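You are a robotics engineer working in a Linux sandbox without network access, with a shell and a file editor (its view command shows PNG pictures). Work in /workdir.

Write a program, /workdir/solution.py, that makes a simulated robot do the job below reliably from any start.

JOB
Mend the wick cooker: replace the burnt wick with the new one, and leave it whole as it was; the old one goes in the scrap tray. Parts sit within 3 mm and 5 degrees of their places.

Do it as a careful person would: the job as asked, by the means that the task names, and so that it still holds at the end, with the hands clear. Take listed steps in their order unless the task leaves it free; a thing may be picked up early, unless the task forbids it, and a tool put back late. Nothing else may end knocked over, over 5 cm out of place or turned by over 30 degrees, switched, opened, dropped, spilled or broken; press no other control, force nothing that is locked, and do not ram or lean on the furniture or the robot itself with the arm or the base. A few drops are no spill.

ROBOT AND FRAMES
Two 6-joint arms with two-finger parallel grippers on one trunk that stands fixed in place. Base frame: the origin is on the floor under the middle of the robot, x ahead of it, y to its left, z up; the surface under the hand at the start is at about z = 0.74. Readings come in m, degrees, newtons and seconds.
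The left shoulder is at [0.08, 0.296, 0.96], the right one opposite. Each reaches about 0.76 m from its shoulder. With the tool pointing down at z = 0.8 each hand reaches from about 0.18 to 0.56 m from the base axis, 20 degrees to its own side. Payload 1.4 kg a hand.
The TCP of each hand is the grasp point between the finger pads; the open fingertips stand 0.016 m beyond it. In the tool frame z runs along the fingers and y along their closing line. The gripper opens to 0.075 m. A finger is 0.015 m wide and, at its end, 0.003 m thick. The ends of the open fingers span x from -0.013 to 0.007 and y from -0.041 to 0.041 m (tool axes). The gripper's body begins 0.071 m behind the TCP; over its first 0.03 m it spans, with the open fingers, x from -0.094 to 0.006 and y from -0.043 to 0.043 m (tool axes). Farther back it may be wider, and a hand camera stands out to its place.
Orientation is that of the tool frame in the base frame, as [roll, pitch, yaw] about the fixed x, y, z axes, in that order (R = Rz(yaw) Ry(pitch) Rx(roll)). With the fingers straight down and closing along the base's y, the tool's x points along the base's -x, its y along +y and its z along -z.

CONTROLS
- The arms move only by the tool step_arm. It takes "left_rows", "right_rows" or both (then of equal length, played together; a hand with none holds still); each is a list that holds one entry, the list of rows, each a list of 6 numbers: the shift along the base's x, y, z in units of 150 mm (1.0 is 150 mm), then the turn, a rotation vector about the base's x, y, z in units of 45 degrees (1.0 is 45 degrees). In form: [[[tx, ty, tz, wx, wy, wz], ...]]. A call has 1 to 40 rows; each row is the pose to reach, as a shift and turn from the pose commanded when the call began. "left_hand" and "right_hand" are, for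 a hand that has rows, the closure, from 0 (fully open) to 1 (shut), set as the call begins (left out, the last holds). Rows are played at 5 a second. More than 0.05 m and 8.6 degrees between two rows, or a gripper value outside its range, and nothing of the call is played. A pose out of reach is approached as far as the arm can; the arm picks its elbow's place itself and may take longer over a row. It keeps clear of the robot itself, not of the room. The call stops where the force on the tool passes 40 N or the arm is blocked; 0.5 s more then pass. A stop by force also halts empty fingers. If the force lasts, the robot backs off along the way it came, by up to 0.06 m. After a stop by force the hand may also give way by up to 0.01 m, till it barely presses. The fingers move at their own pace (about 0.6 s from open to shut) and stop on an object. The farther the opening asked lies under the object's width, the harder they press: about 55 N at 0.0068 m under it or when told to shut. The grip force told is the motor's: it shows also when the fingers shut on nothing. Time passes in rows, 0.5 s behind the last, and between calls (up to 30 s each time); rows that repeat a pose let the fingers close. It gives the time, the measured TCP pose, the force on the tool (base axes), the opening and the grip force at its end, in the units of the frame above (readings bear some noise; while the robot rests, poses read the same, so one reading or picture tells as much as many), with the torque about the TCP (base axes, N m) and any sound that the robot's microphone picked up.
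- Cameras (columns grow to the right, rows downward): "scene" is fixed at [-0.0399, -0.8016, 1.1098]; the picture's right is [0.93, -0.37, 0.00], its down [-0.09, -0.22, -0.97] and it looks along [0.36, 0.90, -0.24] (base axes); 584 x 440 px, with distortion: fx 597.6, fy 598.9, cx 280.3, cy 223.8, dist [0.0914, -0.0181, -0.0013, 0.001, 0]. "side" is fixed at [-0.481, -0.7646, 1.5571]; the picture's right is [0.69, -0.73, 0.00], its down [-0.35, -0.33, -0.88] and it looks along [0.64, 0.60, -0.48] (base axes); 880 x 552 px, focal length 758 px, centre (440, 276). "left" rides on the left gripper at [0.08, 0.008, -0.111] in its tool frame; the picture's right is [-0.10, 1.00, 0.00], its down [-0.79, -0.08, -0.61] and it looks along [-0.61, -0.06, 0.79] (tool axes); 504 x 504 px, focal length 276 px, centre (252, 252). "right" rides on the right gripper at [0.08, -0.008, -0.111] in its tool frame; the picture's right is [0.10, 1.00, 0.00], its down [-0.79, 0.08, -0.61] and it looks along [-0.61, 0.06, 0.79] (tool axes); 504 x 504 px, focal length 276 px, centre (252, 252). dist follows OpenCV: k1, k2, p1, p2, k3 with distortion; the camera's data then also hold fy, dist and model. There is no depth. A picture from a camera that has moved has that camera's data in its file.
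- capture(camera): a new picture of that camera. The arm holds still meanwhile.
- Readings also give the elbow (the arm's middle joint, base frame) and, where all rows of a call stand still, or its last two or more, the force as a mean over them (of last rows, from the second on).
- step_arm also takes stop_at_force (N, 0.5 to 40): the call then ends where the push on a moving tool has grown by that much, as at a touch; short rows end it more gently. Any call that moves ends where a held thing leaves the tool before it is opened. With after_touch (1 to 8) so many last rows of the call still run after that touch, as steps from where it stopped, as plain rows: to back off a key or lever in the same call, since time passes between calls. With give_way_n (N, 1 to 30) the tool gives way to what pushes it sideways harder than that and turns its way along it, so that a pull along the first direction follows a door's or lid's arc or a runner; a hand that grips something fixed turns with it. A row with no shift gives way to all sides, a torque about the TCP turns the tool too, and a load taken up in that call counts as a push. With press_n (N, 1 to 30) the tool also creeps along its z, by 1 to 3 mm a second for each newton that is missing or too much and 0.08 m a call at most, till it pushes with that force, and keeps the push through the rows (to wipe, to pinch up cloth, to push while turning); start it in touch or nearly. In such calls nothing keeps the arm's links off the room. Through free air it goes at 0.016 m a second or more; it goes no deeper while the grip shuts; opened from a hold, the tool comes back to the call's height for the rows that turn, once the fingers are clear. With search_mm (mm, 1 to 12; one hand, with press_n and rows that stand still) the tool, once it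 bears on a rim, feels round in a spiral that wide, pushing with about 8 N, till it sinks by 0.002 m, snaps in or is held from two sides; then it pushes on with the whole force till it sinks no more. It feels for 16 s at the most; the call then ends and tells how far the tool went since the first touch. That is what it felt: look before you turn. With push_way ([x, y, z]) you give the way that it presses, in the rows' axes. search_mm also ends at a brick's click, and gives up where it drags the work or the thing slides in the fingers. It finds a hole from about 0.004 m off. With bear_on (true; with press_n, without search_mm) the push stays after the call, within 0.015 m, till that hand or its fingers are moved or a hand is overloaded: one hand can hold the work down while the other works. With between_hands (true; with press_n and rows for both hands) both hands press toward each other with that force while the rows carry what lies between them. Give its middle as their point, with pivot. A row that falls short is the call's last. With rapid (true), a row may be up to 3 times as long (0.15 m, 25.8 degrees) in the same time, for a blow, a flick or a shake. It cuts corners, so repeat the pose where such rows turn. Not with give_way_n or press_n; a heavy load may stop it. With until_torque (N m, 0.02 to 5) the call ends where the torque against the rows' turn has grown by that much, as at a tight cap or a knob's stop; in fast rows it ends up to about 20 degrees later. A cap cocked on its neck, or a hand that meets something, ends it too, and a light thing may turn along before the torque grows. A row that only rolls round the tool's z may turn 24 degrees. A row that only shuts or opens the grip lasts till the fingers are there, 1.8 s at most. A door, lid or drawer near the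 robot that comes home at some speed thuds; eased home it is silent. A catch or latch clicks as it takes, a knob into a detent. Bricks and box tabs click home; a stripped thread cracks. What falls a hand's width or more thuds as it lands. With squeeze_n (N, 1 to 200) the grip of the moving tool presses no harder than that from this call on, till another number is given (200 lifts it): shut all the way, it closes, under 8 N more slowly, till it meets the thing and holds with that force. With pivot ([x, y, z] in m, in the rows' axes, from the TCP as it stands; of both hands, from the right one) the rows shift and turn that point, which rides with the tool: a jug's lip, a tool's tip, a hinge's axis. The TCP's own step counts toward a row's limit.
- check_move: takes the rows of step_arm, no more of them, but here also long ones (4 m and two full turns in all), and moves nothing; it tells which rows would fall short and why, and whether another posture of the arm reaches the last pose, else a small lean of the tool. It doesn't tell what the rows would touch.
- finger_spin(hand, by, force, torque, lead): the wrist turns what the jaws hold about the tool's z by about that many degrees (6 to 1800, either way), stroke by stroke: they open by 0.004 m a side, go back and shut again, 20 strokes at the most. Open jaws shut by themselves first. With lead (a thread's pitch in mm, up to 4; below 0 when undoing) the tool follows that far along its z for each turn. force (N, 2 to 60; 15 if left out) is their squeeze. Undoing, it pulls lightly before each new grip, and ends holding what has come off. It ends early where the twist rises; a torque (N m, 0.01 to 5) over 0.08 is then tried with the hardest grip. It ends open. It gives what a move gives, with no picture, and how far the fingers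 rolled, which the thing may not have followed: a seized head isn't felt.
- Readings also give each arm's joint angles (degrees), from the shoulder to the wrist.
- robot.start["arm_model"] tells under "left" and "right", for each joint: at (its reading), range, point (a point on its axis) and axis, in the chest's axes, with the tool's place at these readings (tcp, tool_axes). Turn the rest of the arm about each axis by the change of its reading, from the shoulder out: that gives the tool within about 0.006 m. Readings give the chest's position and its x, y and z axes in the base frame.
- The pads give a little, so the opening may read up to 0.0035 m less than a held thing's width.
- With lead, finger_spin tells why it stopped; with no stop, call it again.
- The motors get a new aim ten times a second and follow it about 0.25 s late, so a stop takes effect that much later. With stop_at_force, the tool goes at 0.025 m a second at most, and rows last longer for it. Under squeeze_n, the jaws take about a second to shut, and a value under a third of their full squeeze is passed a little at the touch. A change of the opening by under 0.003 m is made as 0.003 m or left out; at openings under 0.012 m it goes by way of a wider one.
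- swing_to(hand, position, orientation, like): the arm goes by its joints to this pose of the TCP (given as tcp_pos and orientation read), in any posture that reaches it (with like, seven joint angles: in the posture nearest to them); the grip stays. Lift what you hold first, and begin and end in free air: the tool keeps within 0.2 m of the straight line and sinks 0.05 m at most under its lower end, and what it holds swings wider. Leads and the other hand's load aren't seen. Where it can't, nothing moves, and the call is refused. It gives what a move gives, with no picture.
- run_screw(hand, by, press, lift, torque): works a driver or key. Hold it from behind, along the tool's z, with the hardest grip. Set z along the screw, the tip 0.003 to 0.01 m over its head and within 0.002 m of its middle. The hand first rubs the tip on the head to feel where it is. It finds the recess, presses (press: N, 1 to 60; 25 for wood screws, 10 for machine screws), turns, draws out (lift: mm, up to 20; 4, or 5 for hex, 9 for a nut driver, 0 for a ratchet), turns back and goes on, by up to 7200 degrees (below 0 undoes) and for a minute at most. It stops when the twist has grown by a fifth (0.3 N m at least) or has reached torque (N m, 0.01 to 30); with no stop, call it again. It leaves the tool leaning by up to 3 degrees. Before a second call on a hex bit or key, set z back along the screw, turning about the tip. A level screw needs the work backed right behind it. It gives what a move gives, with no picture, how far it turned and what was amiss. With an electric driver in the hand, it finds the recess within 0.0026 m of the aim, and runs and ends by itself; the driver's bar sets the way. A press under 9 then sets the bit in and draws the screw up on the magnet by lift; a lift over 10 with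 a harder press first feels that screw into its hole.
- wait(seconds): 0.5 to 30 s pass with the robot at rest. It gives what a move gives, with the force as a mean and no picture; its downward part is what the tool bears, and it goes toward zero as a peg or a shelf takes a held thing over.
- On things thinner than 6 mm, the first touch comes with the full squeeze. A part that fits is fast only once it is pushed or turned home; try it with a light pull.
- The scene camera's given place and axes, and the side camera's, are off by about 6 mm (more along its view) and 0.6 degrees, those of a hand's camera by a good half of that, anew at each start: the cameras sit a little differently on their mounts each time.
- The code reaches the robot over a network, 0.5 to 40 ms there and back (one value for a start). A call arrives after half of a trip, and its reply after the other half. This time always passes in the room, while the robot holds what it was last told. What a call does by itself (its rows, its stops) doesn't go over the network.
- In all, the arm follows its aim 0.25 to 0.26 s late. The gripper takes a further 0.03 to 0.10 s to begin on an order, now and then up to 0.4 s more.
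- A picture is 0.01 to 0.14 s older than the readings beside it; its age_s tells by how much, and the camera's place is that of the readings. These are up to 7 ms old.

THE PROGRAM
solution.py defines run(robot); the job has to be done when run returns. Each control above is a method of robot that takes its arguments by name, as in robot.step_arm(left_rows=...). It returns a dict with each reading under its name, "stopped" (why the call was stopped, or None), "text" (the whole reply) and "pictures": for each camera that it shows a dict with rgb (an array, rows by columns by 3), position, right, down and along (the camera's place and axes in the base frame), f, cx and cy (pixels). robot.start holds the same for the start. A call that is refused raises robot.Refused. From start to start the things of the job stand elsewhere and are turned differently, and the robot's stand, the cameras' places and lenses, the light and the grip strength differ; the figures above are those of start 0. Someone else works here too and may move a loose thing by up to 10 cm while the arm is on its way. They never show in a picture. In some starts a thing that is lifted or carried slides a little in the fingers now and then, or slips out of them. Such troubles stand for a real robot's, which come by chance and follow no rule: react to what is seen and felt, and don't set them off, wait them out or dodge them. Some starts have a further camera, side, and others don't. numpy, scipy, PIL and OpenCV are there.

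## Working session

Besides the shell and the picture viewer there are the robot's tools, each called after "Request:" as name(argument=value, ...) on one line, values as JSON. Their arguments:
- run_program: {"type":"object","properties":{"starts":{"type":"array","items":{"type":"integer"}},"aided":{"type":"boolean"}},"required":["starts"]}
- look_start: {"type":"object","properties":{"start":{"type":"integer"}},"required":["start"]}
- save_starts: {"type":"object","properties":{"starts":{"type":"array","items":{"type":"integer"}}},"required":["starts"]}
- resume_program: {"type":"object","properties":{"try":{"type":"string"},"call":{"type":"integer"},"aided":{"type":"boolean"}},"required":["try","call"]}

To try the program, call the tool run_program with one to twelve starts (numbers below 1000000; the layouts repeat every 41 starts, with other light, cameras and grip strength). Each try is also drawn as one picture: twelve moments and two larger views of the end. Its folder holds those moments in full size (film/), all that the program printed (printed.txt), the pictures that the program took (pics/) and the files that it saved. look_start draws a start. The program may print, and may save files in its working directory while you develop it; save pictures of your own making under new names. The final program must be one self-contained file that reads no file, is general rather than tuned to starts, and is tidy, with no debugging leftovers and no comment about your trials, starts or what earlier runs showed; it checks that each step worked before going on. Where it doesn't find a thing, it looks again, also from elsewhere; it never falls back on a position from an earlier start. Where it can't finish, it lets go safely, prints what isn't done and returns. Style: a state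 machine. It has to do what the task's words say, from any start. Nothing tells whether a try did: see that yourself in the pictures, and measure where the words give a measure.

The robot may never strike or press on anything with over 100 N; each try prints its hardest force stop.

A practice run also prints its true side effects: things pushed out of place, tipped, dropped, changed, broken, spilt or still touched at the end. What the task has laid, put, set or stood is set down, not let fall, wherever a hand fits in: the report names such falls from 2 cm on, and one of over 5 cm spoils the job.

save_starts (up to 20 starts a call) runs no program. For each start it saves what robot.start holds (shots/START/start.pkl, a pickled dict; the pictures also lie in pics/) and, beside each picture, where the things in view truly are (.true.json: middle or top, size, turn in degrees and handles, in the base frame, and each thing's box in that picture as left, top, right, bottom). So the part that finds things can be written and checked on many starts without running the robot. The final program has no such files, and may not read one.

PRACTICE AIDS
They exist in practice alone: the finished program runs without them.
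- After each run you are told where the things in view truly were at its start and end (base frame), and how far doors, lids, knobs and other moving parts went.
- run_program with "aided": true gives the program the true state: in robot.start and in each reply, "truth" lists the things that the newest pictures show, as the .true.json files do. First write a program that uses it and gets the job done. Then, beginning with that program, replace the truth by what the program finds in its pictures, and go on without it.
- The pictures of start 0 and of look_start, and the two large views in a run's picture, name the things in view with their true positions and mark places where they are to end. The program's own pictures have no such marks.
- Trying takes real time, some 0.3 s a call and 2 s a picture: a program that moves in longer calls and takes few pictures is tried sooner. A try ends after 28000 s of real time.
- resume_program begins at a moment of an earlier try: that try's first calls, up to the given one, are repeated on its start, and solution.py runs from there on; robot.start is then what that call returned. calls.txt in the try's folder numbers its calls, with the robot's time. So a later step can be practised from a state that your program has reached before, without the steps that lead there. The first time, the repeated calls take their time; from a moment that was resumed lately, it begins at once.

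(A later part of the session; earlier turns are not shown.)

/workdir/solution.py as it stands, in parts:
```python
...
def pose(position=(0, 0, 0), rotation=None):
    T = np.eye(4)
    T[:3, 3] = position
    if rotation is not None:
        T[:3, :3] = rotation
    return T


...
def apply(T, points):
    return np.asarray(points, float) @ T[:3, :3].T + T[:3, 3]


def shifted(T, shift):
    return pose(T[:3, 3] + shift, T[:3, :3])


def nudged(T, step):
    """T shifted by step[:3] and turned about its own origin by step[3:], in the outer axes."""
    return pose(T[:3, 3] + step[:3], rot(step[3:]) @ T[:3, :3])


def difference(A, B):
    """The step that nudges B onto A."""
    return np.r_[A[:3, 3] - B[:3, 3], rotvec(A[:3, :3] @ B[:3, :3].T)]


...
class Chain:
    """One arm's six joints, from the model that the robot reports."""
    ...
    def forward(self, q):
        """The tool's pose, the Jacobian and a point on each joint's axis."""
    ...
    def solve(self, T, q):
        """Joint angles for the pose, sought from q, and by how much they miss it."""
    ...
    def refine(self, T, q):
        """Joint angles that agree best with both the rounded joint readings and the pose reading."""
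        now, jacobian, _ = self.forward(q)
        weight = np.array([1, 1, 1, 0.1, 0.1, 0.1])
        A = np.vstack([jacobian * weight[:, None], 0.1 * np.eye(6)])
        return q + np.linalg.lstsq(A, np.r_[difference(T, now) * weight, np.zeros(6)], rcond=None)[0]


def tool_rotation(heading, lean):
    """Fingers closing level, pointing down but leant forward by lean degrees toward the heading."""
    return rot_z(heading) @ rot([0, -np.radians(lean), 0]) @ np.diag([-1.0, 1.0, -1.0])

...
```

```bash
cd /workdir; python3 - <<'E'
import pickle,numpy as np
np.set_printoptions(suppress=True,linewidth=200,precision=2)
for s in (4,8):
  rec=pickle.load(open(f'runs/005_start{s}/rec.pkl','rb')); pq=rec[0][2]
  for k,(tag,a,q,tau,t,st) in enumerate(rec):
    if (s==4 and k>=19 and not tag in('rest','pre')) or (s==8 and (19<=k<37 or tag=='dither')) or (tag=='rest' and s==4 and k<60): print('%-9s'%tag,'u',a-q,'dq',q-pq,'tau',tau[:4],st or '')
    pq=q
E
```

```text
small-1   u [ 0.39  1.12 -1.09  0.91  0.67  0.8 ] dq [ 0.01 -0.01 -0.1   0.11 -0.    0.01] tau [-0.11  0.99  2.31  1.56] 
small-1   u [ 0.25  0.82 -0.77  0.65  0.55  0.65] dq [ 0.01  0.05 -0.07  0.01 -0.    0.01] tau [-0.11  0.62  1.72  1.25] 
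small-1   u [ 0.17  0.56 -0.47  0.36  0.41  0.47] dq [-0.04  0.01 -0.05  0.04  0.01  0.03] tau [-0.24  0.73  1.63  1.11] 
small-1   u [ 0.1   0.37 -0.19  0.07  0.3   0.34] dq [-0.06 -0.06 -0.03  0.04 -0.01 -0.03] tau [-0.12  0.1   0.5   0.39] 
small-1   u [ 0.06  0.14 -0.02 -0.11  0.18  0.18] dq [-0.08 -0.03  0.08 -0.07 -0.01  0.01] tau [ 0.27 -0.17 -0.19 -0.08] 
small-1   u [ 0.04 -0.12  0.27 -0.41  0.17  0.13] dq [-0.11  0.01 -0.04  0.05 -0.12 -0.1 ] tau [0.21 0.44 0.46 0.17] 
small-1   u [-0.09 -0.35  0.53 -0.63 -0.07 -0.01] dq [ 0.   -0.02 -0.01 -0.02  0.12 -0.  ] tau [ 0.32  0.02 -0.12 -0.11] 
small-1   u [-0.15 -0.59  0.8  -0.9  -0.09 -0.13] dq [-0.07 -0.01 -0.02  0.01 -0.11 -0.03] tau [ 0.15 -0.49 -1.1  -0.73] 
small-1   u [-0.25 -0.84  1.04 -1.14 -0.21 -0.27] dq [-0.03  0.01  0.01 -0.    0.   -0.01] tau [ 0.03 -0.05 -0.38 -0.3 ] 
small-1   u [-0.3  -1.05  0.64 -0.97 -0.27 -0.44] dq [-0.07 -0.04  0.65 -0.42 -0.07  0.02] tau [ 0.28 -0.88 -1.96 -1.27] 
small-1   u [-0.41 -1.27  0.86 -1.19 -0.4  -0.63] dq [-0.02 -0.03  0.03 -0.03  0.01  0.04] tau [-0.08 -0.59 -1.42 -0.97] 
small-1   u [-0.31 -1.52  0.83 -1.12 -0.51 -0.67] dq [-0.22  0.01  0.28 -0.32 -0.02 -0.11] tau [ 0.18 -0.48 -2.   -1.57] 
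small-1   u [-0.43 -1.75  1.01 -1.29 -0.64 -0.81] dq [-0.01 -0.03  0.07 -0.08  0.   -0.01] tau [ 0.32 -0.48 -1.9  -1.43] 
small-1   u [-0.32 -1.99  1.22 -1.55 -0.75 -0.85] dq [-0.23 -0.    0.04  0.01 -0.01 -0.11] tau [ 0.38 -0.56 -1.95 -1.46] 
small-1   u [-0.33 -1.56  0.5  -0.94 -0.84 -0.71] dq [-0.12 -0.69  0.97 -0.85 -0.03 -0.29] tau [ 0.22 -0.31 -1.69 -1.35] 
small-1   u [-0.32 -1.79  0.74 -1.2  -0.95 -0.8 ] dq [-0.14 -0.01  0.02  0.01 -0.01 -0.06] tau [ 0.16  0.09 -1.2  -1.14] 
small-1   u [-0.34 -2.01  1.   -1.47 -1.04 -0.86] dq [-0.1  -0.03 -0.01  0.02 -0.04 -0.09] tau [ 0.06 -0.2  -1.3  -1.05] 
small-1   u [-0.36 -1.8   1.13 -1.34 -1.18 -0.78] dq [-0.11 -0.46  0.12 -0.39  0.01 -0.23] tau [ 0.37 -0.64 -1.83 -1.28] 
small1    u [-0.26 -1.45  0.29 -0.75 -1.07 -0.63] dq [ 0.02 -0.1   0.59 -0.34  0.02  0.  ] tau [ 0.31 -0.74 -1.88 -1.28] 
small1    u [-0.12 -1.21  0.04 -0.49 -0.9  -0.47] dq [-0.01  0.01  0.   -0.   -0.04 -0.01] tau [ 0.44 -0.06 -0.68 -0.58] 
small1    u [-0.02 -0.96 -0.17 -0.23 -0.79 -0.39] dq [ 0.03  0.   -0.04 -0.01  0.01  0.07] tau [-0.   -0.21 -1.01 -0.79] 
small1    u [ 0.06 -0.74 -0.42  0.   -0.73 -0.25] dq [ 0.04  0.03 -0.    0.01  0.07  0.02] tau [-0.01  0.72  0.74  0.27] 
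small1    u [ 0.03 -0.48 -0.69  0.24 -0.6  -0.13] dq [ 0.16 -0.01  0.02  0.01 -0.01  0.03] tau [ 0.09  0.45  0.23 -0.06] 
small1    u [ 0.15 -0.2  -0.95  0.51 -0.47  0.02] dq [-0.   -0.02  0.01 -0.02 -0.    0.  ] tau [ 0.06 -0.01  0.01  0.04] 
small1    u [ 0.18  0.   -1.16  0.73 -0.4   0.17] dq [ 0.09  0.05 -0.04  0.03  0.05 -0.  ] tau [0.05 1.03 1.75 0.99] 
small1    u [ 0.29  0.24 -1.38  1.   -0.27  0.31] dq [ 0.02  0.01 -0.03 -0.02 -0.    0.01] tau [-0.08  1.14  1.53  0.72] 
small1    u [ 0.23  0.52 -1.58  1.18 -0.22  0.37] dq [ 0.18 -0.03 -0.05  0.07  0.08  0.08] tau [-0.24  0.95  2.05  1.32] 
small1    u [ 0.37  0.72 -1.5   1.2  -0.04  0.53] dq [-0.01  0.04 -0.33  0.22 -0.06 -0.  ] tau [0.03 0.59 1.32 0.82] 
small1    u [ 0.47  0.97 -1.75  1.45  0.1   0.71] dq [ 0.03  0.   -0.   -0.   -0.01 -0.03] tau [-0.21  0.93  1.72  1.04] 
small1    u [ 0.47  1.13 -0.84  0.79  0.17  0.8 ] dq [ 0.12  0.08 -1.16  0.92  0.05  0.06] tau [-0.41  0.95  2.04  1.32] 
small1    u [ 0.56  1.32 -1.1   1.05  0.3   0.98] dq [ 0.03  0.07  0.01 -0.01 -0.01 -0.03] tau [-0.11  0.74  1.79  1.22] 
small1    u [ 0.48  1.14 -1.12  0.78  0.39  0.95] dq [ 0.21  0.43 -0.22  0.51  0.04  0.18] tau [-0.3   0.84  2.23  1.57] 
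small1    u [ 0.55  1.35 -1.31  1.02  0.51  1.02] dq [ 0.06  0.04 -0.06  0.02  0.    0.08] tau [-0.28  1.14  2.31  1.44] 
small1    u [ 0.34  1.4  -1.51  1.12  0.54  1.02] dq [ 0.33  0.2  -0.05  0.15  0.09  0.15] tau [-0.02  0.82  1.96  1.33] 
small1    u [ 0.46  1.61 -1.75  1.37  0.67  1.16] dq [ 0.01  0.04 -0.01  0.01 -0.    0.01] tau [-0.15  0.58  1.8   1.29] 
small1    u [ 0.6   1.42 -1.37  1.15  0.82  1.04] dq [-0.02  0.44 -0.64  0.47 -0.02  0.27] tau [-0.81  0.91  2.15  1.46] 
sweep1    u [ 0.04 -0.03  0.17 -0.36  0.13  0.18] dq [-0.18 -0.05 -0.04  0.01 -0.07 -0.04] tau [0.02 0.22 0.15 0.03] 
rest      u [ 0.05 -0.04  0.17 -0.34  0.19  0.24] dq [-0.02  0.    0.01 -0.02 -0.05 -0.06] tau [-0.07 -0.28  0.24  0.37] 
sweep1    u [-0.13 -1.21  1.14 -1.54 -1.17 -0.94] dq [-2.82 -4.83  5.03 -4.8  -1.64 -2.42] tau [-0.04 -0.91 -1.72 -1.  ] 
rest      u [-0.13 -1.2   1.13 -1.45 -1.06 -0.94] dq [ 0.   -0.    0.01 -0.09 -0.11  0.  ] tau [ 0.15 -0.6  -1.72 -1.18] 
sweep1    u [ 0.25  1.45 -1.65  1.38  1.13  1.22] dq [ 2.62  3.34 -3.22  3.17  0.81  1.44] tau [-0.04  0.7   1.86  1.28] 
sweep1    u [-0.11 -1.51  1.15 -1.54 -1.28 -0.87] dq [-2.65 -3.03  3.23 -3.19 -0.66 -1.56] tau [-0.15 -0.44 -1.78 -1.31] 
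sweep1    u [ 0.4   1.65 -2.05  1.63  1.22  1.24] dq [ 2.49  2.86 -2.87  2.96  0.58  1.58] tau [-0.45  0.57  1.99  1.5 ] 
sweep1    u [-0.09 -1.47  1.06 -1.33 -1.22 -0.87] dq [-2.53 -3.    3.22 -3.27 -0.73 -1.59] tau [ 0.29 -0.5  -1.91 -1.4 ] 
sweep3    u [ 0.41  1.41 -1.56  1.26  1.15  0.96] dq [ 2.5   3.11 -3.41  3.47  0.68  1.76] tau [-0.01  0.7   1.8   1.22] 
sweep3    u [-0.2  -1.52  1.18 -1.53 -1.04 -0.73] dq [-2.42 -3.08  3.3  -3.29 -0.93 -2.02] tau [ 0.13 -0.41 -1.76 -1.31] 
sweep3    u [ 0.4   1.44 -1.42  1.08  1.42  1.24] dq [ 2.42  3.05 -3.44  3.47  0.62  1.73] tau [-0.11  0.86  2.36  1.67] 
sweep3    u [-0.05 -1.66  1.3  -1.8  -1.04 -0.89] dq [-2.56 -3.    3.57 -3.31 -0.99 -1.95] tau [ 0.13 -0.59 -1.72 -1.2 ] 
sweep3    u [ 0.29  1.41 -1.44  1.51  1.15  1.04] dq [ 2.66  2.94 -3.28  2.75  0.82  1.72] tau [-0.32  0.58  1.86  1.35] 
sweep3    u [-0.16 -1.69  1.2  -1.47 -1.08 -0.95] dq [-2.54 -2.9   3.36 -3.06 -0.79 -1.7 ] tau [ 0.02 -0.98 -2.15 -1.36] 
sweep8    u [ 0.46  1.18 -1.07  1.09  1.13  1.03] dq [ 2.39  3.13 -3.76  3.49  0.85  1.72] tau [-0.22  1.08  2.19  1.38] 
sweep8    u [-0.18 -1.85  1.35 -1.42 -0.93 -0.77] dq [-2.37 -3.    3.65 -3.59 -0.93 -1.8 ] tau [ 0.4  -0.31 -1.83 -1.44] 
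sweep8    u [ 0.49  1.4  -1.51  1.42  1.15  0.9 ] dq [ 2.34  2.81 -3.22  3.26  0.96  1.94] tau [-0.17  0.71  1.86  1.28] 
sweep8    u [-0.25 -1.77  1.29 -1.63 -1.21 -0.75] dq [-2.26 -2.85  3.25 -2.99 -0.64 -2.  ] tau [-0.1  -0.43 -1.63 -1.2 ] 
sweep8    u [ 0.51  1.4  -1.21  1.12  1.35  1.24] dq [ 2.24  2.85 -3.51  3.35  0.48  1.71] tau [-0.16  0.72  1.82  1.22] 
sweep8    u [-0.34 -1.56  1.08 -1.43 -1.25 -0.98] dq [-2.17 -3.08  3.77 -3.51 -0.42 -1.38] tau [ 0.39 -0.18 -1.48 -1.17] 
dither    u [ 0.14  0.18 -0.07 -0.09  0.69  0.71] dq [ 0.17  0.72 -0.92  0.79 -0.03  0.25] tau [-0.15 -0.33 -0.18 -0.01] 
dither    u [ 0.08 -0.02  0.26 -0.15  0.67 -0.48] dq [ 0.    1.01  0.68  1.06 -0.04 -0.18] tau [-0.27 -0.26 -0.26 -0.08] 
dither    u [ 0.15 -0.89  0.15 -0.56  0.66  0.41] dq [ 0.25 -0.49  0.58 -1.12  0.09  0.1 ] tau [-0.29 -0.26 -0.89 -0.64] 
dither    u [-0.17 -0.11 -0.08 -0.38  0.41  0.47] dq [-0.27 -0.03 -0.81 -0.28 -0.05  0.14] tau [ 0.35 -0.41 -0.49 -0.23] 
dither    u [ 0.1  -0.22  0.09 -0.04  0.33  0.4 ] dq [ 0.12 -0.02  0.88  0.82  0.08  0.06] tau [-0.13  0.4  -0.01 -0.25] 
dither    u [ 0.07 -0.2  -0.05 -0.47  0.11 -0.12] dq [ 0.12 -0.   -0.93 -0.14 -0.04 -0.05] tau [-0.23 -0.04 -0.53 -0.47] 
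dither    u [-0.09  0.11  0.62 -0.61  0.18 -0.15] dq [-0.05  0.61  0.5  -0.51 -0.02  0.01] tau [ 0.08 -0.34 -0.58 -0.32] 
dither    u [-0.04 -0.91  0.1  -0.29 -0.39  0.38] dq [ 0.01 -0.01 -0.55  0.76 -0.04  0.  ] tau [ 0.1   0.32 -0.02 -0.19] 
pulse1.0  u [ 0.02 -0.91  0.1  -0.28 -0.38  0.41] dq [-0.06  0.   -0.   -0.   -0.01 -0.03] tau [ 0.16  0.2  -0.04 -0.15] 
pulse1.0  u [ 0.03 -0.91  0.13 -0.28 -0.41  0.37] dq [-0.07  0.01 -0.02 -0.01  0.02  0.01] tau [0.16 0.32 0.25 0.05] 
pulse-1.0 u [ 0.   -0.88  0.1  -0.27 -0.37  0.39] dq [-0.04 -0.03  0.   -0.02 -0.02 -0.01] tau [ 0.01 -0.09 -0.46 -0.37] 
pulse-1.0 u [ 0.06 -0.85  0.13 -0.29 -0.39  0.38] dq [-0.09 -0.06 -0.03  0.   -0.    0.  ] tau [ 0.12  0.07 -0.27 -0.31] 
pulse1.2  u [-0.03 -0.92  0.11 -0.34 -0.39  0.39] dq [-0.01  0.01 -0.01  0.05  0.   -0.01] tau [0.07 0.59 0.61 0.22] 
pulse1.2  u [-0.06 -0.89  0.11 -0.34 -0.39  0.37] dq [ 0.02 -0.02 -0.01  0.05  0.    0.01] tau [-0.21  0.12 -0.05 -0.11] 
pulse-1.2 u [ 0.01 -0.88  0.09 -0.27 -0.4   0.35] dq [-0.04 -0.02  0.01 -0.02  0.01  0.03] tau [-0.18  0.55  0.65  0.28] 
pulse-1.2 u [ 0.   -0.79  0.1  -0.26 -0.38  0.4 ] dq [-0.04 -0.12  0.   -0.02 -0.01 -0.02] tau [ 0.47  0.21 -0.01 -0.14] 
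pulse1.4  u [-0.07 -0.9   0.1  -0.32 -0.44  0.36] dq [ 0.03 -0.    0.    0.04  0.05  0.02] tau [-0.13  0.04 -0.23 -0.23] 
pulse1.4  u [-0.   -0.89  0.09 -0.3  -0.35  0.4 ] dq [-0.03 -0.01  0.02  0.02 -0.04 -0.02] tau [-0.15  0.15 -0.22 -0.29] 
pulse-1.4 u [-0.01 -0.66 -0.04 -0.15 -0.4   0.38] dq [-0.03 -0.24  0.14 -0.14  0.01 -0.  ] tau [-0.23  0.43  0.42  0.14] 
pulse-1.4 u [ 0.03 -0.67 -0.01 -0.1  -0.38  0.41] dq [-0.06 -0.24  0.11 -0.19 -0.01 -0.03] tau [0.06 0.4  0.46 0.2 ] 
pulse1.6  u [-0.06 -0.91  0.3  -0.6  -0.4   0.32] dq [ 0.03  0.   -0.2   0.32  0.01  0.06] tau [ 0.23  0.1  -0.1  -0.16] 
pulse1.6  u [-0.05 -0.88  0.17 -0.55 -0.4   0.38] dq [ 0.01 -0.03 -0.07  0.27  0.01  0.  ] tau [-0.18  0.43 -0.15 -0.38] 
pulse-1.6 u [ 0.04 -0.38 -0.45  0.18 -0.35  0.4 ] dq [-0.08 -0.53  0.55 -0.46 -0.04 -0.02] tau [0.09 0.35 0.45 0.21] 
pulse-1.6 u [ 0.07 -0.32 -0.39  0.13 -0.36  0.42] dq [-0.1  -0.59  0.49 -0.41 -0.03 -0.04] tau [0.31 0.59 0.89 0.45] 
pulse1.8  u [-0.03 -0.88  0.2  -0.66 -0.45  0.34] dq [-0.01 -0.02 -0.1   0.38  0.06  0.04] tau [ 0.44 -0.17 -0.33 -0.21] 
pulse1.8  u [-0.03 -0.95  0.24 -0.65 -0.36  0.39] dq [-0.    0.04 -0.14  0.37 -0.03 -0.01] tau [-0.47  0.11 -0.07 -0.13] 
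pulse-1.8 u [ 0.1  -0.07 -0.71  0.29 -0.35  0.38] dq [-0.14 -0.83  0.81 -0.58 -0.04 -0.  ] tau [-0.03  0.26  0.24  0.09] 
pulse-1.8 u [ 0.05 -0.09 -0.53  0.2  -0.44  0.4 ] dq [-0.09 -0.81  0.63 -0.49  0.05 -0.02] tau [-0.26  0.67  1.05  0.56] 
pulse2.0  u [ 0.   -0.89  0.4  -0.8  -0.4   0.35] dq [-0.04 -0.01 -0.3   0.51  0.01  0.03] tau [-0.24  0.22 -0.24 -0.33] 
pulse2.0  u [ 0.02 -0.91  0.52 -0.88 -0.42  0.37] dq [-0.06  0.01 -0.42  0.59  0.03  0.01] tau [ 0.08 -0.1  -0.61 -0.48] 
pulse-2.0 u [ 0.1   0.12 -0.8   0.39 -0.33  0.42] dq [-0.13 -1.03  0.9  -0.68 -0.06 -0.04] tau [0.   0.69 0.74 0.23] 
pulse-2.0 u [ 0.13 -0.03 -0.61  0.43 -0.37  0.39] dq [-0.17 -0.88  0.71 -0.71 -0.02 -0.  ] tau [-0.01  0.46  0.81  0.46] 
small-1   u [ 0.59  1.15 -0.95  0.99  0.88  1.  ] dq [-0.    0.02 -0.05  0.07  0.   -0.  ] tau [-0.25  1.25  2.41  1.5 ] 
small-1   u [ 0.47  0.88 -0.65  0.71  0.76  0.85] dq [ 0.    0.02 -0.06  0.03 -0.    0.  ] tau [-0.54  0.5   1.73  1.31] 
small-1   u [ 0.36  0.67 -0.39  0.46  0.69  0.75] dq [-0.02 -0.04 -0.   -0.01 -0.06 -0.06] tau [-0.19  0.22  0.51  0.35] 
small-1   u [ 0.23  0.41 -0.13  0.22  0.57  0.6 ] dq [ 0.    0.01 -0.01 -0.01 -0.    0.  ] tau [-0.08  0.26  0.47  0.27] 
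small-1   u [ 0.13  0.15  0.19 -0.07  0.44  0.46] dq [-0.02  0.01 -0.07  0.04  0.   -0.01] tau [ 0.16 -0.15 -0.33 -0.24] 
small-1   u [ 0.09 -0.09  0.4  -0.27  0.36  0.31] dq [-0.09 -0.01  0.04 -0.04 -0.05  0.  ] tau [ 0.09 -0.09 -0.33 -0.26] 
small-1   u [ 0.02 -0.36  0.69 -0.56  0.25  0.18] dq [-0.06  0.02 -0.04  0.03 -0.01 -0.03] tau [-0.14 -0.22 -0.29 -0.15] 
small-1   u [ 0.01 -0.55  0.87 -0.81  0.19  0.09] dq [-0.11 -0.06  0.07  0.   -0.06 -0.06] tau [ 0.11 -0.64 -1.18 -0.69] 
small-1   u [-0.08 -0.8   1.12 -1.06  0.06 -0.05] dq [-0.03 -0.    0.    0.    0.   -0.02] tau [-0.02 -0.6  -1.29 -0.84] 
small-1   u [-0.16 -1.03  0.64 -1.2  -0.03 -0.16] dq [-0.05 -0.02  0.73 -0.11 -0.03 -0.03] tau [ 0.47 -0.35 -1.32 -0.99] 
small-1   u [-0.28 -1.27  0.88 -1.46 -0.16 -0.31] dq [-0.   -0.01  0.01  0.01  0.   -0.  ] tau [-0.08 -0.51 -1.41 -1.01] 
small-1   u [-0.34 -1.45  0.67 -1.17 -0.23 -0.43] dq [-0.07 -0.07  0.46 -0.54 -0.05 -0.03] tau [ 0.23 -0.89 -2.13 -1.42] 
small-1   u [-0.42 -1.69  0.87 -1.38 -0.35 -0.61] dq [-0.04 -0.01  0.04 -0.05 -0.01  0.03] tau [ 0.1  -0.2  -1.25 -1.01] 
small-1   u [-0.55 -1.78  0.6  -1.11 -0.44 -0.67] dq [ 0.   -0.17  0.53 -0.52 -0.03 -0.09] tau [ 0.1  -0.89 -1.74 -1.06] 
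small-1   u [-0.45 -1.96  0.86 -1.3  -0.58 -0.62] dq [-0.22 -0.06 -0.01 -0.05  0.01 -0.2 ] tau [ 0.48 -0.27 -1.52 -1.2 ] 
small-1   u [-0.58 -2.11  1.12 -1.52 -0.7  -0.77] dq [-0.   -0.1  -0.01 -0.03 -0.    0.  ] tau [-0.1  -0.59 -1.63 -1.12] 
small-1   u [-0.64 -1.83  1.01 -1.54 -0.84 -0.8 ] dq [-0.06 -0.53  0.37 -0.23  0.02 -0.12] tau [ 0.34 -0.18 -1.48 -1.23] 
small-1   u [-0.3  -1.6   0.64 -1.13 -0.68 -0.74] dq [-0.46 -0.48  0.62 -0.66 -0.28 -0.21] tau [ 0.06 -0.3  -1.79 -1.44] 
dither    u [ 0.26  0.04  0.3  -0.18  0.55  0.53] dq [ 0.31  0.81 -1.28  0.88  0.44  0.55] tau [ 0.02 -0.33 -0.65 -0.4 ] 
dither    u [ 0.19 -0.07  0.2  -0.12  0.55 -0.57] dq [ 0.1   1.01  0.97  1.22  0.02 -0.28] tau [-0.1  -0.28 -0.63 -0.39] 
dither    u [ 0.32 -1.11  0.32 -0.83  0.54  0.4 ] dq [ 0.29 -0.25  0.3  -0.74  0.1   0.01] tau [-0.09 -0.05 -0.66 -0.58] 
dither    u [-0.23 -0.38  0.03 -0.67  0.27  0.46] dq [-0.18 -0.02 -0.7  -0.25  0.02  0.18] tau [0.43 0.49 0.36 0.06] 
dither    u [ 0.12 -0.42  0.28 -0.31  0.2   0.33] dq [-0.02 -0.04  0.97  1.15  0.03  0.13] tau [-0.31 -0.3  -0.59 -0.38] 
dither    u [ 0.27 -0.42  0.11 -0.64  0.02 -0.26] dq [-0.04 -0.02 -1.12 -0.13  0.   -0.08] tau [ 0.21 -0.12 -0.59 -0.45] 
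dither    u [ 0.02  0.23  0.14 -0.56  0.1  -0.22] dq [-0.02  0.32  0.32 -0.55 -0.1  -0.01] tau [ 0.05 -0.24 -0.14  0.03] 
dither    u [ 0.18 -0.78  0.06 -0.13 -0.49  0.29] dq [-0.1  -0.06 -0.9   0.54 -0.02  0.01] tau [-0.13  0.04 -0.15 -0.15] 
```

```bash
cd /workdir; cat > src/45_arm.py <<'E'
class Arm:
    """Drives one arm in joint space, leading each joint by its friction so that the tool keeps to its path."""

    PLAY = np.radians([0.3, 1.45, 1.3, 1.4, 1.1, 0.9])
    BREAKAWAY = np.radians([0.35, 1.9, 1.5, 1.7, 1.4, 1.2])
    PULSE_GAIN = 0.7
    STILL = np.radians(0.12)

    def __init__(self, robot, side):
        self.robot, self.side = robot, side
        self.chain = Chain(robot.start, side)
        self.slack = np.zeros(6)
        self.breakaway = np.tile(self.BREAKAWAY, (2, 1))
        self.read(robot.start)

    def read(self, reply):
        side = self.side
        turn = Rotation.from_euler("xyz", reply[side + "_orientation"], degrees=True).as_matrix()
        self.tool = pose(reply[side + "_tcp_pos"], turn)
        self.q = self.chain.refine(self.tool, np.radians(np.array(reply[side + "_joint angles"])[self.chain.used]))
        self.opening = reply[side + "_opening"]
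        self.reply = reply

    def command(self, aims, **options):
        """Plays joint aims as rows. True if all of them were played."""
        aim = self.q + self.slack
        poses = [self.chain.forward(aim)[0]]
        for target in aims:
            target = np.clip(target, *self.chain.limits.T)
            step = difference(self.chain.forward(target)[0], poses[-1])
            n = int(max(np.linalg.norm(step[:3]) / 0.045, np.linalg.norm(step[3:]) / np.radians(7.8))) + 1
            poses += [self.chain.forward(aim + (target - aim) * (k + 1) / n)[0] for k in range(n)]
            aim = target
        for first in range(0, len(poses) - 1, 40):
            steps = [difference(T, poses[first]) for T in poses[first + 1:first + 41]]
            rows = [(step / np.repeat([0.15, np.pi / 4], 3)).tolist() for step in steps]
            self.read(self.robot.step_arm(**{self.side + "_rows": [rows]}, **options))
            if self.reply["stopped"]:
                self.slack = np.zeros(6)
                return False
        self.slack = aim - self.q
        return True

    def follow(self, path, free=True, **options):
        """Runs along a list of joint angles and ends with the commands relaxed."""
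        path = np.array([self.q, *path])
        ways = np.zeros_like(path)
        for joint in range(6):
            mark = 0
            for k in range(1, len(path)):
                change = path[k, joint] - path[mark, joint]
                if abs(change) > self.STILL:
                    ways[mark + 1:k + 1, joint], mark = np.sign(change), k
            ways[mark + 1:, joint] = ways[mark, joint]
        ways[0] = 0.8 * ways[1]
        aims = list(path + ways * self.PLAY)
        played = self.command(aims + [aims[-1], path[-1]], **options)
        if played and free:
            self.slack *= np.clip(1 - np.abs(path[-1] - path[0]) / np.radians(4), 0, 1)
        return played

    def line(self, target, pace=0.03, start=None):
        """Joint angles along the straight way to the pose, or None where it can't be kept."""
        q = self.q if start is None else start
        begin = self.chain.forward(q)[0]
        step = difference(target, begin)
        n = int(max(np.linalg.norm(step[:3]), 0.25 * np.linalg.norm(step[3:])) / pace) + 1
        path = []
        for k in range(n):
            q, miss = self.chain.solve(nudged(begin, step * (k + 1) / n), q)
            if miss > 0.002:
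                return None
            path.append(q)
        return path

    def pulse(self, change):
        """Shifts joints by less than a stick-slip jump, with a brief command past their friction."""
        before, way = self.q, np.sign(change) * (np.abs(change) > np.radians(0.05))
        slot = ((way > 0).astype(int), np.arange(6))
        height = self.breakaway[slot] + np.abs(change) / self.PULSE_GAIN
        played = self.command([before + way * height, before + way * np.abs(change)])
        short = np.abs(change) - way * (self.q - before)
        stuck = way * (self.q - before) < np.radians(0.04)
        lesson = np.where(stuck, np.radians(0.12), 0) + 0.6 * np.clip(short, -0.006, 0.006) / self.PULSE_GAIN
        self.breakaway[slot] = np.clip(self.breakaway[slot] + lesson * np.abs(way), 0.4 * self.BREAKAWAY, 1.9 * self.BREAKAWAY)
        return played

    def settle(self, target, within=0.0008, point=(0, 0, 0), tries=8):
        """Brings the tool, and above all the given point of it, to the pose by pulses."""
        goal = self.chain.solve(target, self.q)[0]
        for attempt in range(tries + 1):
            now = self.chain.forward(self.q)[0]
            off = np.linalg.norm(apply(target, point) - apply(now, point))
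            if max(off, 0.08 * np.linalg.norm(difference(target, now)[3:])) < within:
                return True
            if attempt == tries or not self.pulse(goal - self.q):
                return False

    def grip(self, opening, **options):
        hold = [self.q + self.slack] * 5
        return self.command(hold, **{self.side + "_hand": float(np.clip(1 - opening / OPEN, 0, 1))}, **options)

E
cat > ex_id.py <<'E'
import pickle
OPEN=0.075
def run(robot):
    np.set_printoptions(suppress=True,linewidth=200,precision=2)
    rng=np.random.default_rng(0)
    for side,sg in (('left',1),('right',-1)):
        a=Arm(robot,side)
        op=a.pulse
        def pulse(ch):
            q=a.q; r=op(ch); print('     want',np.degrees(ch),'got',np.degrees(a.q-q)); a.n+=1; return r
        a.pulse=pulse
        def mv(T,pace,tag):
            a.follow(a.line(T,pace)); d=difference(a.tool,T); print(tag,'err',d[:3]*1e3,np.degrees(d[3:]),'dq',np.degrees(a.q-a.chain.solve(T,a.q)[0]))
        for k in range(5):
            p=np.array([rng.uniform(.33,.52),sg*rng.uniform(.38,.5),.9])
            T=pose(p,tool_rotation(sg*10+rng.uniform(-25,25),25))
            mv(T,.03,'far')
            for dz in (0,-.04,-.003,-.003,0.0):
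                T=shifted(T,[0,0,dz] if dz else [.0015,-.001,0])
                if dz<-.01: mv(T,.006,'down')
                a.n=0; ok=a.settle(T,.0006); d=difference(a.tool,T); print('  settle',ok,a.n,d[:3]*1e3,np.degrees(d[3:]))
            mv(shifted(T,[0,0,.05]),.006,'up')
        print(np.degrees(a.breakaway))
E
cat src/00* src/10* src/40* src/45* ex_id.py > solution.py
```

```text
(no output)
```

Request:
run_program(starts=[8])

```text
start 8: the program ran to its end; ended at 346 s after 317 calls; force stops 0; side effects: none; picture: runs/006_start8/film.png
truly, at the start (base frame, m): wick cooker middle [0.389, 0.145, 0.816], turned -45.0 degrees; new wick middle [0.497, -0.065, 0.765], turned -139.0 degrees; burner chimney middle [0.394, 0.15, 0.844], turned -45.0 degrees; pan support middle [0.395, 0.15, 0.897], turned -45.0 degrees; burnt wick middle [0.394, 0.15, 0.82], turned -45.0 degrees; stove scrap top [0.35, -0.13, 0.744], turned -90.0 degrees; scrap tray middle [0.35, -0.13, 0.754], turned -90.0 degrees
truly, at the end (base frame, m): wick cooker middle [0.389, 0.145, 0.816], turned -45.0 degrees; new wick middle [0.497, -0.065, 0.765], turned -139.0 degrees; burner chimney middle [0.394, 0.15, 0.844], turned -45.0 degrees; pan support middle [0.395, 0.15, 0.897], turned -45.0 degrees; burnt wick middle [0.394, 0.15, 0.82], turned -45.0 degrees; stove scrap top [0.35, -0.13, 0.744], turned -90.0 degrees; cooker leaflet middle [0.75, 0.168, 0.873], turned -100.0 degrees; porch pot middle [0.75, 0.59, 0.795], turned -70.0 degrees; scrap tray middle [0.35, -0.13, 0.754], turned -90.0 degrees
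0.67  0.02 -0.01] got [-0.04 -0.02  0.02  0.32 -0.04  0.01]
     want [-0.01  0.01  0.04  0.35  0.06 -0.02] got [ 0.03  0.04 -0.05  0.25  0.57  0.04]
     want [-0.04 -0.03  0.09  0.1  -0.5  -0.06] got [ 0.1   0.01  0.03  0.01 -0.42 -0.05]
     want [-0.14 -0.04  0.06  0.1  -0.09 -0.01] got [-0.1  -0.01  0.    0.18 -0.08 -0.01]
  settle True 5 [0.04 0.37 0.  ] [-0.    0.   -0.02]
     want [-0.04  0.17  0.44 -0.66 -0.01 -0.  ] got [ 0.02  0.27  0.18 -1.06 -0.01 -0.04]
     want [-0.06 -0.1   0.26  0.4   0.    0.04] got [ 0.01 -0.06  0.42  0.49  0.    0.04]
     want [-0.07 -0.04 -0.16 -0.09 -0.   -0.  ] got [ 0.01 -0.   -0.31 -0.42  0.02  0.01]
     want [-0.08 -0.04  0.15  0.32 -0.02 -0.01] got [-0.01  0.02  0.07  0.45 -0.    0.01]
     want [-0.07 -0.06  0.07 -0.13 -0.02 -0.02] got [ 0.04 -0.02  0.26 -0.51  0.03  0.03]
     want [-0.12 -0.04 -0.18  0.38 -0.05 -0.05] got [-0.07 -0.01 -0.35  0.53 -0.04 -0.23]
  settle True 6 [0.24 0.17 0.5 ] [-0.09  0.    0.23]
     want [-0.05  0.18  0.53 -0.72 -0.01  0.18] got [ 0.05  0.22  0.21 -0.57  0.03  1.03]
     want [-0.1  -0.04  0.32 -0.15 -0.04 -0.85] got [-0.1  -0.    0.5  -0.39 -0.03 -0.62]
     want [-0.   -0.04 -0.18  0.24 -0.01 -0.22] got [ 0.04 -0.    0.   -0.    0.   -0.17]
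     want [-0.04 -0.03 -0.19  0.24 -0.02 -0.05] got [ 0.09 -0.02 -0.58  0.62  0.01 -0.2 ]
     want [-0.13 -0.01  0.4  -0.38 -0.02  0.14] got [-0.1   0.01  0.78 -0.65  0.01  0.61]
     want [-0.03 -0.02 -0.38  0.27 -0.03 -0.47] got [ 0.12  0.02 -0.3   0.22  0.02 -0.32]
     want [-0.15 -0.04 -0.08  0.05 -0.05 -0.15] got [-0.09 -0.02 -0.01  0.02 -0.04 -0.19]
     want [-0.05 -0.03 -0.06  0.04 -0.01  0.04] got [-0.01  0.01 -0.05  0.04  0.   -0.  ]
  settle True 8 [-0.06  0.37 -0.4 ] [0.   0.1  0.08]
     want [-0.1   0.36 -0.69  0.28 -0.03 -0.  ] got [-0.02  0.38 -0.91  0.4   0.03 -0.  ]
     want [-0.07 -0.02  0.22 -0.13 -0.06  0.  ] got [-0.04 -0.01  0.09 -0.16 -0.04 -0.01]
     want [-0.03 -0.01  0.14  0.03 -0.02  0.01] got [ 0.09 -0.    0.29  0.    0.01  0.02]
     want [-0.12 -0.   -0.15  0.03 -0.03 -0.01] got [-0.03  0.02 -0.06  0.03  0.   -0.01]
     want [-0.09 -0.02 -0.1  -0.   -0.03  0.  ] got [ 0.02 -0.01 -0.22 -0.06  0.01  0.03]
     want [-0.11 -0.01  0.12  0.06 -0.04 -0.02] got [-0.08 -0.02  0.06  0.06  0.01  0.  ]
  settle True 6 [ 0.34 -0.03  0.4 ] [-0.09  0.   -0.07]
up err [ 4.14 -0.53 -4.3 ] [-0.1  -0.2   0.03] dq [ 0.12  0.95 -0.53 -0.62  0.04  0.08]
[[0.67 3.39 1.22 1.39 2.66 2.25]
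 [0.67 2.18 1.64 2.82 1.96 1.39]]
```

```bash
cd /workdir; f=$(ls -d runs/* | tail -1)/printed.txt; grep -v want $f; sed -n 30,75p $f
```

```text
far err [-2.02  0.83 -2.3 ] [-0.07  0.94  0.53] dq [-0.06  0.49 -0.34  0.69  0.43  0.37]
  settle True 5 [ 0.28  0.33 -0.3 ] [ 0.07 -0.12 -0.01]
down err [-2.82 -0.37 -0.3 ] [-0.    0.   -0.05] dq [-0.07 -0.52  0.83 -0.29 -0.03 -0.12]
  settle True 4 [0.08 0.43 0.2 ] [ 0.02  0.1  -0.05]
  settle True 6 [ 0.28 -0.17 -0.3 ] [ 0.    0.   -0.05]
  settle False 8 [1.38 0.33 1.4 ] [-0.16 -0.27 -0.09]
  settle True 2 [-0.22  0.53 -0.1 ] [0.   0.   0.05]
up err [5.08 2.13 0.9 ] [ 0.19 -0.76  0.02] dq [-0.07  0.44 -0.63 -0.62 -0.03 -0.03]
far err [-1.94 -4.49  0.1 ] [-0.23  0.21 -1.28] dq [ 0.35 -0.62  0.52  0.43 -0.46 -0.81]
  settle False 8 [-0.24 -0.39 -0.5 ] [-0.28 -0.05  0.34]
down err [-2.14 -0.89 -1.9 ] [-0.46  0.42  0.38] dq [-0.13  0.19  0.11  0.3  -0.03  0.3 ]
  settle False 8 [-0.44  0.31 -0.6 ] [-0.13  0.04  0.42]
  settle False 8 [-0.04  1.01  0.4 ] [ 0.05 -0.09  0.16]
  settle False 8 [-0.04  0.81  0.2 ] [ 0.05 -0.09  0.16]
  settle False 8 [-0.24  0.81  0.4 ] [0.   0.   0.16]
up err [5.26 4.41 5.1 ] [ 0.82 -1.37  0.26] dq [-0.15 -0.22 -0.56 -0.84  0.03  0.12]
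far err [-0.06  3.46  0.1 ] [-0.    0.    1.32] dq [-0.38  0.24 -0.35  0.03  0.35  0.87]
  settle False 8 [ 0.64 -0.04  0.7 ] [ 0.02 -0.1  -0.18]
down err [-5.66 -3.74 -3.4 ] [-0.43  1.14 -0.26] dq [ 0.17 -0.13  0.73  0.62  0.03 -0.11]
  settle False 8 [ 0.64 -0.54  0.  ] [-0.   -0.   -0.18]
  settle False 8 [ 0.74 -0.54  0.4 ] [ 0.02 -0.1  -0.18]
  settle False 8 [ 0.34 -0.84  0.3 ] [-0.   -0.   -0.18]
  settle True 6 [-0.06  0.36  0.1 ] [0.09 0.02 0.06]
up err [4.74 1.86 0.3 ] [ 0.17 -0.78 -0.08] dq [-0.02  0.42 -0.45 -0.76 -0.15  0.02]
far err [ 0.54 -0.3   4.1 ] [ 0.25 -0.48  0.33] dq [ 0.09 -0.59  0.13 -0.14  0.18  0.39]
  settle False 8 [ 0.14  0.4  -0.6 ] [ 0.   -0.   -0.04]
down err [-5.16 -2.1  -2.7 ] [-0.45  1.15 -0.07] dq [-0.01  0.07  0.28  0.95  0.   -0.1 ]
  settle True 5 [-0.16 -0.   -0.1 ] [-0.    0.   -0.04]
  settle True 7 [-0.06 -0.4   0.2 ] [-0.    0.   -0.04]
  settle False 8 [ 0.14 -0.8   0.8 ] [-0.    0.   -0.14]
  settle True 1 [ 0.04  0.2  -0.4 ] [ 0.09 -0.02 -0.19]
up err [ 4.34  1.6  -4.6 ] [ 0.18 -0.36 -0.21] dq [ 0.02  0.98 -0.51 -0.77 -0.07 -0.19]
far err [-3.91 -2.63 -4.3 ] [-0.23  0.87 -1.74] dq [ 0.11  0.03  0.75  0.05 -0.73 -1.45]
  settle True 6 [-0.01  0.17 -0.1 ] [ 0.04 -0.09  0.32]
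down err [-0.51 -0.03  3.8 ] [ 0.11 -0.28  0.32] dq [ 0.04 -0.62  0.09  0.26  0.19  0.26]
  settle True 6 [-0.41 -0.13 -0.2 ] [-0.04  0.09  0.02]
  settle True 2 [ 0.19 -0.23 -0.2 ] [-0.   -0.    0.02]
  settle True 6 [-0.01 -0.43 -0.1 ] [-0.   -0.    0.02]
  settle True 7 [-0.51  0.17  0.  ] [0.   0.   0.02]
up err [5.49 1.27 0.5 ] [ 0.17 -0.68  0.07] dq [-0.03  0.59 -0.81 -0.5   0.04  0.04]
[[0.67 2.88 0.85 1.83 2.35 2.27]
 [0.67 2.38 1.8  2.24 1.32 1.69]]
far err [-4.07  0.88 -3.2 ] [ 0.23  0.98 -0.73] dq [-0.02  0.15  0.37  0.35  0.6   0.53]
  settle False 8 [0.83 0.38 0.4 ] [-0.01 -0.1   0.13]
down err [-0.37  0.68 -0.7 ] [0.1  0.09 0.17] dq [ 0.02  0.07  0.04  0.08 -0.09 -0.1 ]
  settle True 1 [-0.07 -0.02 -0.3 ] [ 0.   -0.    0.03]
  settle True 6 [ 0.53 -0.02  0.  ] [-0.1  -0.09 -0.02]
  settle True 2 [-0.07 -0.42  0.4 ] [-0.01 -0.1  -0.07]
  settle True 1 [ 0.13 -0.02  0.3 ] [-0.    0.    0.03]
up err [ 5.53 -3.02  2.8 ] [-0.7  -1.12 -0.03] dq [ 0.07  0.04 -0.38 -1.03  0.01  0.07]
far err [-2.65  3.22 -2.3 ] [0.71 0.25 1.19] dq [-0.06 -0.27  0.75 -0.1  -1.08 -0.92]
  settle False 8 [ 0.25 -0.48  0.7 ] [-0.06 -0.08 -0.02]
down err [-2.65  0.62 -0.6 ] [0.07 0.43 0.  ] dq [-0.01 -0.14  0.2   0.39  0.09 -0.01]
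  settle True 4 [-0.25  0.42 -0.3 ] [ 0.   -0.    0.08]
  settle True 5 [ 0.05  0.42 -0.3 ] [-0.02  0.13  0.04]
  settle True 4 [-0.15 -0.08 -0.2 ] [-0.02  0.13 -0.06]
  settle True 3 [ 0.25 -0.18  0.1 ] [-0.13 -0.03 -0.26]
up err [ 5.95 -2.28  3.6 ] [-0.52 -1.1  -0.33] dq [ 0.06  0.11 -0.65 -0.69  0.23  0.31]
far err [-2.61  0.07 -1.9 ] [-0.15  0.61 -1.34] dq [ 0.11 -0.09  0.45 -0.13  0.94  1.19]
  settle True 6 [ 0.29  0.47 -0.1 ] [0.   0.   0.04]
down err [-3.71  2.87 -1.5 ] [0.2  0.39 0.32] dq [ 0.12 -0.39  0.73  0.17  0.   -0.2 ]
  settle True 4 [-0.01 -0.53 -0.1 ] [-0.09  0.    0.2 ]
  settle True 4 [-0.01  0.27 -0.5 ] [0.   0.1  0.14]
  settle True 3 [0.19 0.27 0.  ] [-0.    0.    0.14]
  settle True 7 [0.19 0.07 0.1 ] [-0.    0.   -0.06]
up err [ 6.49 -3.03  4.5 ] [-0.58 -0.88  0.18] dq [ 0.15  0.36 -1.22 -0.18  0.03 -0.06]
far err [0.48 0.54 0.8 ] [-0.01 -0.31  0.2 ] dq [ 0.04 -0.22  0.19 -0.24 -0.15 -0.13]
  settle False 8 [-0.22  0.94 -0.4 ] [0.06 0.12 0.08]
down err [-3.32  2.04 -3.4 ] [0.39 1.03 0.13] dq [ 0.1   0.39  0.05  0.67 -0.03 -0.06]
  settle True 5 [ 0.28  0.34 -0.1 ] [ 0.03 -0.1   0.04]
  settle True 2 [-0.12  0.24  0.3 ] [-0.    0.   -0.06]
  settle False 8 [ 0.48  0.64 -0.1 ] [-0.   -0.    0.04]
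  settle True 6 [ 0.08  0.34 -0.1 ] [-0.09 -0.02 -0.  ]
up err [ 2.18 -0.86 -0.3 ] [-0.25 -0.48 -0.03] dq [ 0.01  0.05  0.13 -0.75  0.03 -0.  ]
far err [3.34 1.77 3.4 ] [-0.12 -1.1   1.43] dq [ 0.16 -0.43  0.18 -0.67 -0.78 -1.03]
  settle False 8 [ 0.44  0.17 -1.2 ] [0.09 0.1  0.02]
down err [-5.26  2.87 -2.  ] [0.51 1.28 0.08] dq [0.1  0.01 0.15 1.23 0.   0.03]
  settle True 5 [0.04 0.37 0.  ] [-0.    0.   -0.02]
  settle True 6 [0.24 0.17 0.5 ] [-0.09  0.    0.23]
  settle True 8 [-0.06  0.37 -0.4 ] [0.   0.1  0.08]
  settle True 6 [ 0.34 -0.03  0.4 ] [-0.09  0.   -0.07]
up err [ 4.14 -0.53 -4.3 ] [-0.1  -0.2   0.03] dq [ 0.12  0.95 -0.53 -0.62  0.04  0.08]
[[0.67 3.39 1.22 1.39 2.66 2.25]
 [0.67 2.18 1.64 2.82 1.96 1.39]]
     want [ 0.29  0.21 -0.03 -0.02  0.32  0.25] got [ 0.23  0.36  0.01 -0.02  0.41  0.21]
     want [ 0.06 -0.15 -0.04  0.01 -0.09  0.04] got [-0.02 -0.14 -0.02 -0.   -0.1   0.01]
  settle True 2 [-0.22  0.53 -0.1 ] [0.   0.   0.05]
up err [5.08 2.13 0.9 ] [ 0.19 -0.76  0.02] dq [-0.07  0.44 -0.63 -0.62 -0.03 -0.03]
far err [-1.94 -4.49  0.1 ] [-0.23  0.21 -1.28] dq [ 0.35 -0.62  0.52  0.43 -0.46 -0.81]
     want [-0.03  0.77 -0.68 -0.43  0.6   1.1 ] got [ 0.01  1.28 -0.52 -0.3   1.    1.72]
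     want [-0.04 -0.51 -0.16 -0.13 -0.4  -0.62] got [-0.03 -1.11 -0.04 -0.24 -0.12 -0.1 ]
     want [-0.01  0.6  -0.12  0.11 -0.29 -0.52] got [ 0.03  0.93 -0.13  0.32 -0.08 -0.1 ]
     want [-0.04 -0.33  0.01 -0.21 -0.21 -0.43] got [-0.03 -0.59 -0.02 -0.27  0.01 -0.15]
     want [-0.01  0.26  0.03  0.05 -0.21 -0.27] got [-0.02  0.29 -0.03  0.27 -0.13 -0.06]
     want [ 0.01 -0.03  0.06 -0.22 -0.09 -0.22] got [-0.04 -0.    0.3  -0.19 -0.21 -0.12]
     want [ 0.05 -0.02 -0.24 -0.02  0.12 -0.1 ] got [ 0.01 -0.03 -0.15  0.02  0.24 -0.23]
     want [ 0.04  0.   -0.09 -0.04 -0.11  0.13] got [-0.02  0.03 -0.03 -0.02 -0.22  0.51]
  settle False 8 [-0.24 -0.39 -0.5 ] [-0.28 -0.05  0.34]
down err [-2.14 -0.89 -1.9 ] [-0.46  0.42  0.38] dq [-0.13  0.19  0.11  0.3  -0.03  0.3 ]
     want [ 0.13 -0.19 -0.11 -0.3   0.03 -0.3 ] got [-0.02 -0.38 -0.21 -0.39 -0.09 -0.1 ]
     want [ 0.15  0.19  0.1   0.09  0.11 -0.2 ] got [ 0.09  0.03  0.17  0.08  0.31 -0.2 ]
     want [ 0.06  0.16 -0.08  0.01 -0.2  -0.  ] got [-0.06  0.02 -0.24 -0.01 -0.21  0.02]
     want [ 0.12  0.14  0.16  0.03  0.01 -0.03] got [-0.01  0.06  0.02 -0.01  0.06 -0.01]
     want [ 0.13  0.08  0.15  0.04 -0.04 -0.02] got [ 0.07  0.01  0.4  -0.01  0.02  0.03]
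     want [ 0.06  0.08 -0.25  0.05 -0.06 -0.05] got [-0.01  0.17 -0.43  0.02 -0.05  0.04]
     want [ 0.07 -0.09  0.17  0.03 -0.02 -0.09] got [-0.07 -0.32  0.43 -0.01  0.   -0.17]
     want [ 0.14  0.23 -0.25  0.04 -0.02  0.08] got [ 0.04  0.33 -0.23  0.01  0.04  0.4 ]
  settle False 8 [-0.44  0.31 -0.6 ] [-0.13  0.04  0.42]
     want [ 0.1   0.26  0.36 -0.71 -0.06 -0.32] got [-0.05  0.28  0.06 -0.51 -0.11 -0.31]
     want [ 0.16 -0.02  0.3  -0.2   0.05 -0.  ] got [ 0.02 -0.05  0.35 -0.31  0.04  0.01]
     want [ 0.13  0.03 -0.05  0.11  0.01 -0.02] got [ 0.    0.   -0.03  0.04  0.    0.  ]
     want [ 0.13  0.02 -0.02  0.07  0.01 -0.02] got [-0.01  0.02 -0.04  0.08  0.   -0.  ]
     want [ 0.14  0.    0.02 -0.02  0.   -0.01] got [ 0.01 -0.03  0.04 -0.07 -0.    0.  ]
     want [ 0.13  0.04 -0.01  0.06  0.01 -0.02] got [ 0.01  0.01 -0.04  0.05 -0.    0.  ]
     want [ 0.13  0.03  0.03  0.    0.01 -0.02] got [-0.02 -0.   -0.02  0.    0.   -0.01]
     want [ 0.15  0.04  0.04  0.    0.01 -0.01] got [-0.    0.    0.02 -0.06  0.   -0.  ]
  settle False 8 [-0.04  1.01  0.4 ] [ 0.05 -0.09  0.16]
     want [ 0.15  0.4   0.4  -0.68  0.   -0.01] got [-0.01  0.43  0.19 -0.46  0.   -0.01]
     want [ 0.16 -0.03  0.21 -0.22  0.   -0.  ] got [ 0.03 -0.01  0.34 -0.3  -0.    0.02]
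     want [ 0.13 -0.01 -0.13  0.08  0.   -0.02] got [-0.02 -0.03 -0.02 -0.02 -0.04 -0.01]
     want [ 0.16  0.02 -0.11  0.1   0.05 -0.  ] got [ 0.04  0.06 -0.55  0.26  0.03  0.03]
     want [ 0.11 -0.04  0.44 -0.15  0.02 -0.03] got [-0.02 -0.01  0.26 -0.2   0.01 -0.01]
     want [ 0.14 -0.03  0.18  0.04  0.01 -0.02] got [-0.01 -0.03  0.16  0.02  0.01 -0.01]
     want [ 0.15 -0.01  0.02  0.02  0.   -0.01] got [ 0.01  0.01 -0.01 -0.01 -0.    0.  ]
     want [ 0.14 -0.01  0.03  0.03  0.01 -0.02] got [ 0.01 -0.   -0.02  0.   -0.    0.  ]
  settle False 8 [-0.04  0.81  0.2 ] [ 0.05 -0.09  0.16]
     want [ 0.45  0.13 -0.11  0.04  0.14  0.27] got [ 0.23  0.06 -0.11  0.03  0.08  0.35]
     want [ 0.22  0.07 -0.    0.01  0.07 -0.08] got [-0.03  0.1   0.   -0.03  0.3  -0.06]
     want [ 0.25 -0.03 -0.01  0.05 -0.23 -0.01] got [-0.07 -0.03  0.   -0.01 -0.26  0.02]
     want [ 0.32  0.   -0.01  0.06  0.03 -0.03] got [ 0.15 -0.   -0.02  0.1   0.07  0.02]
```

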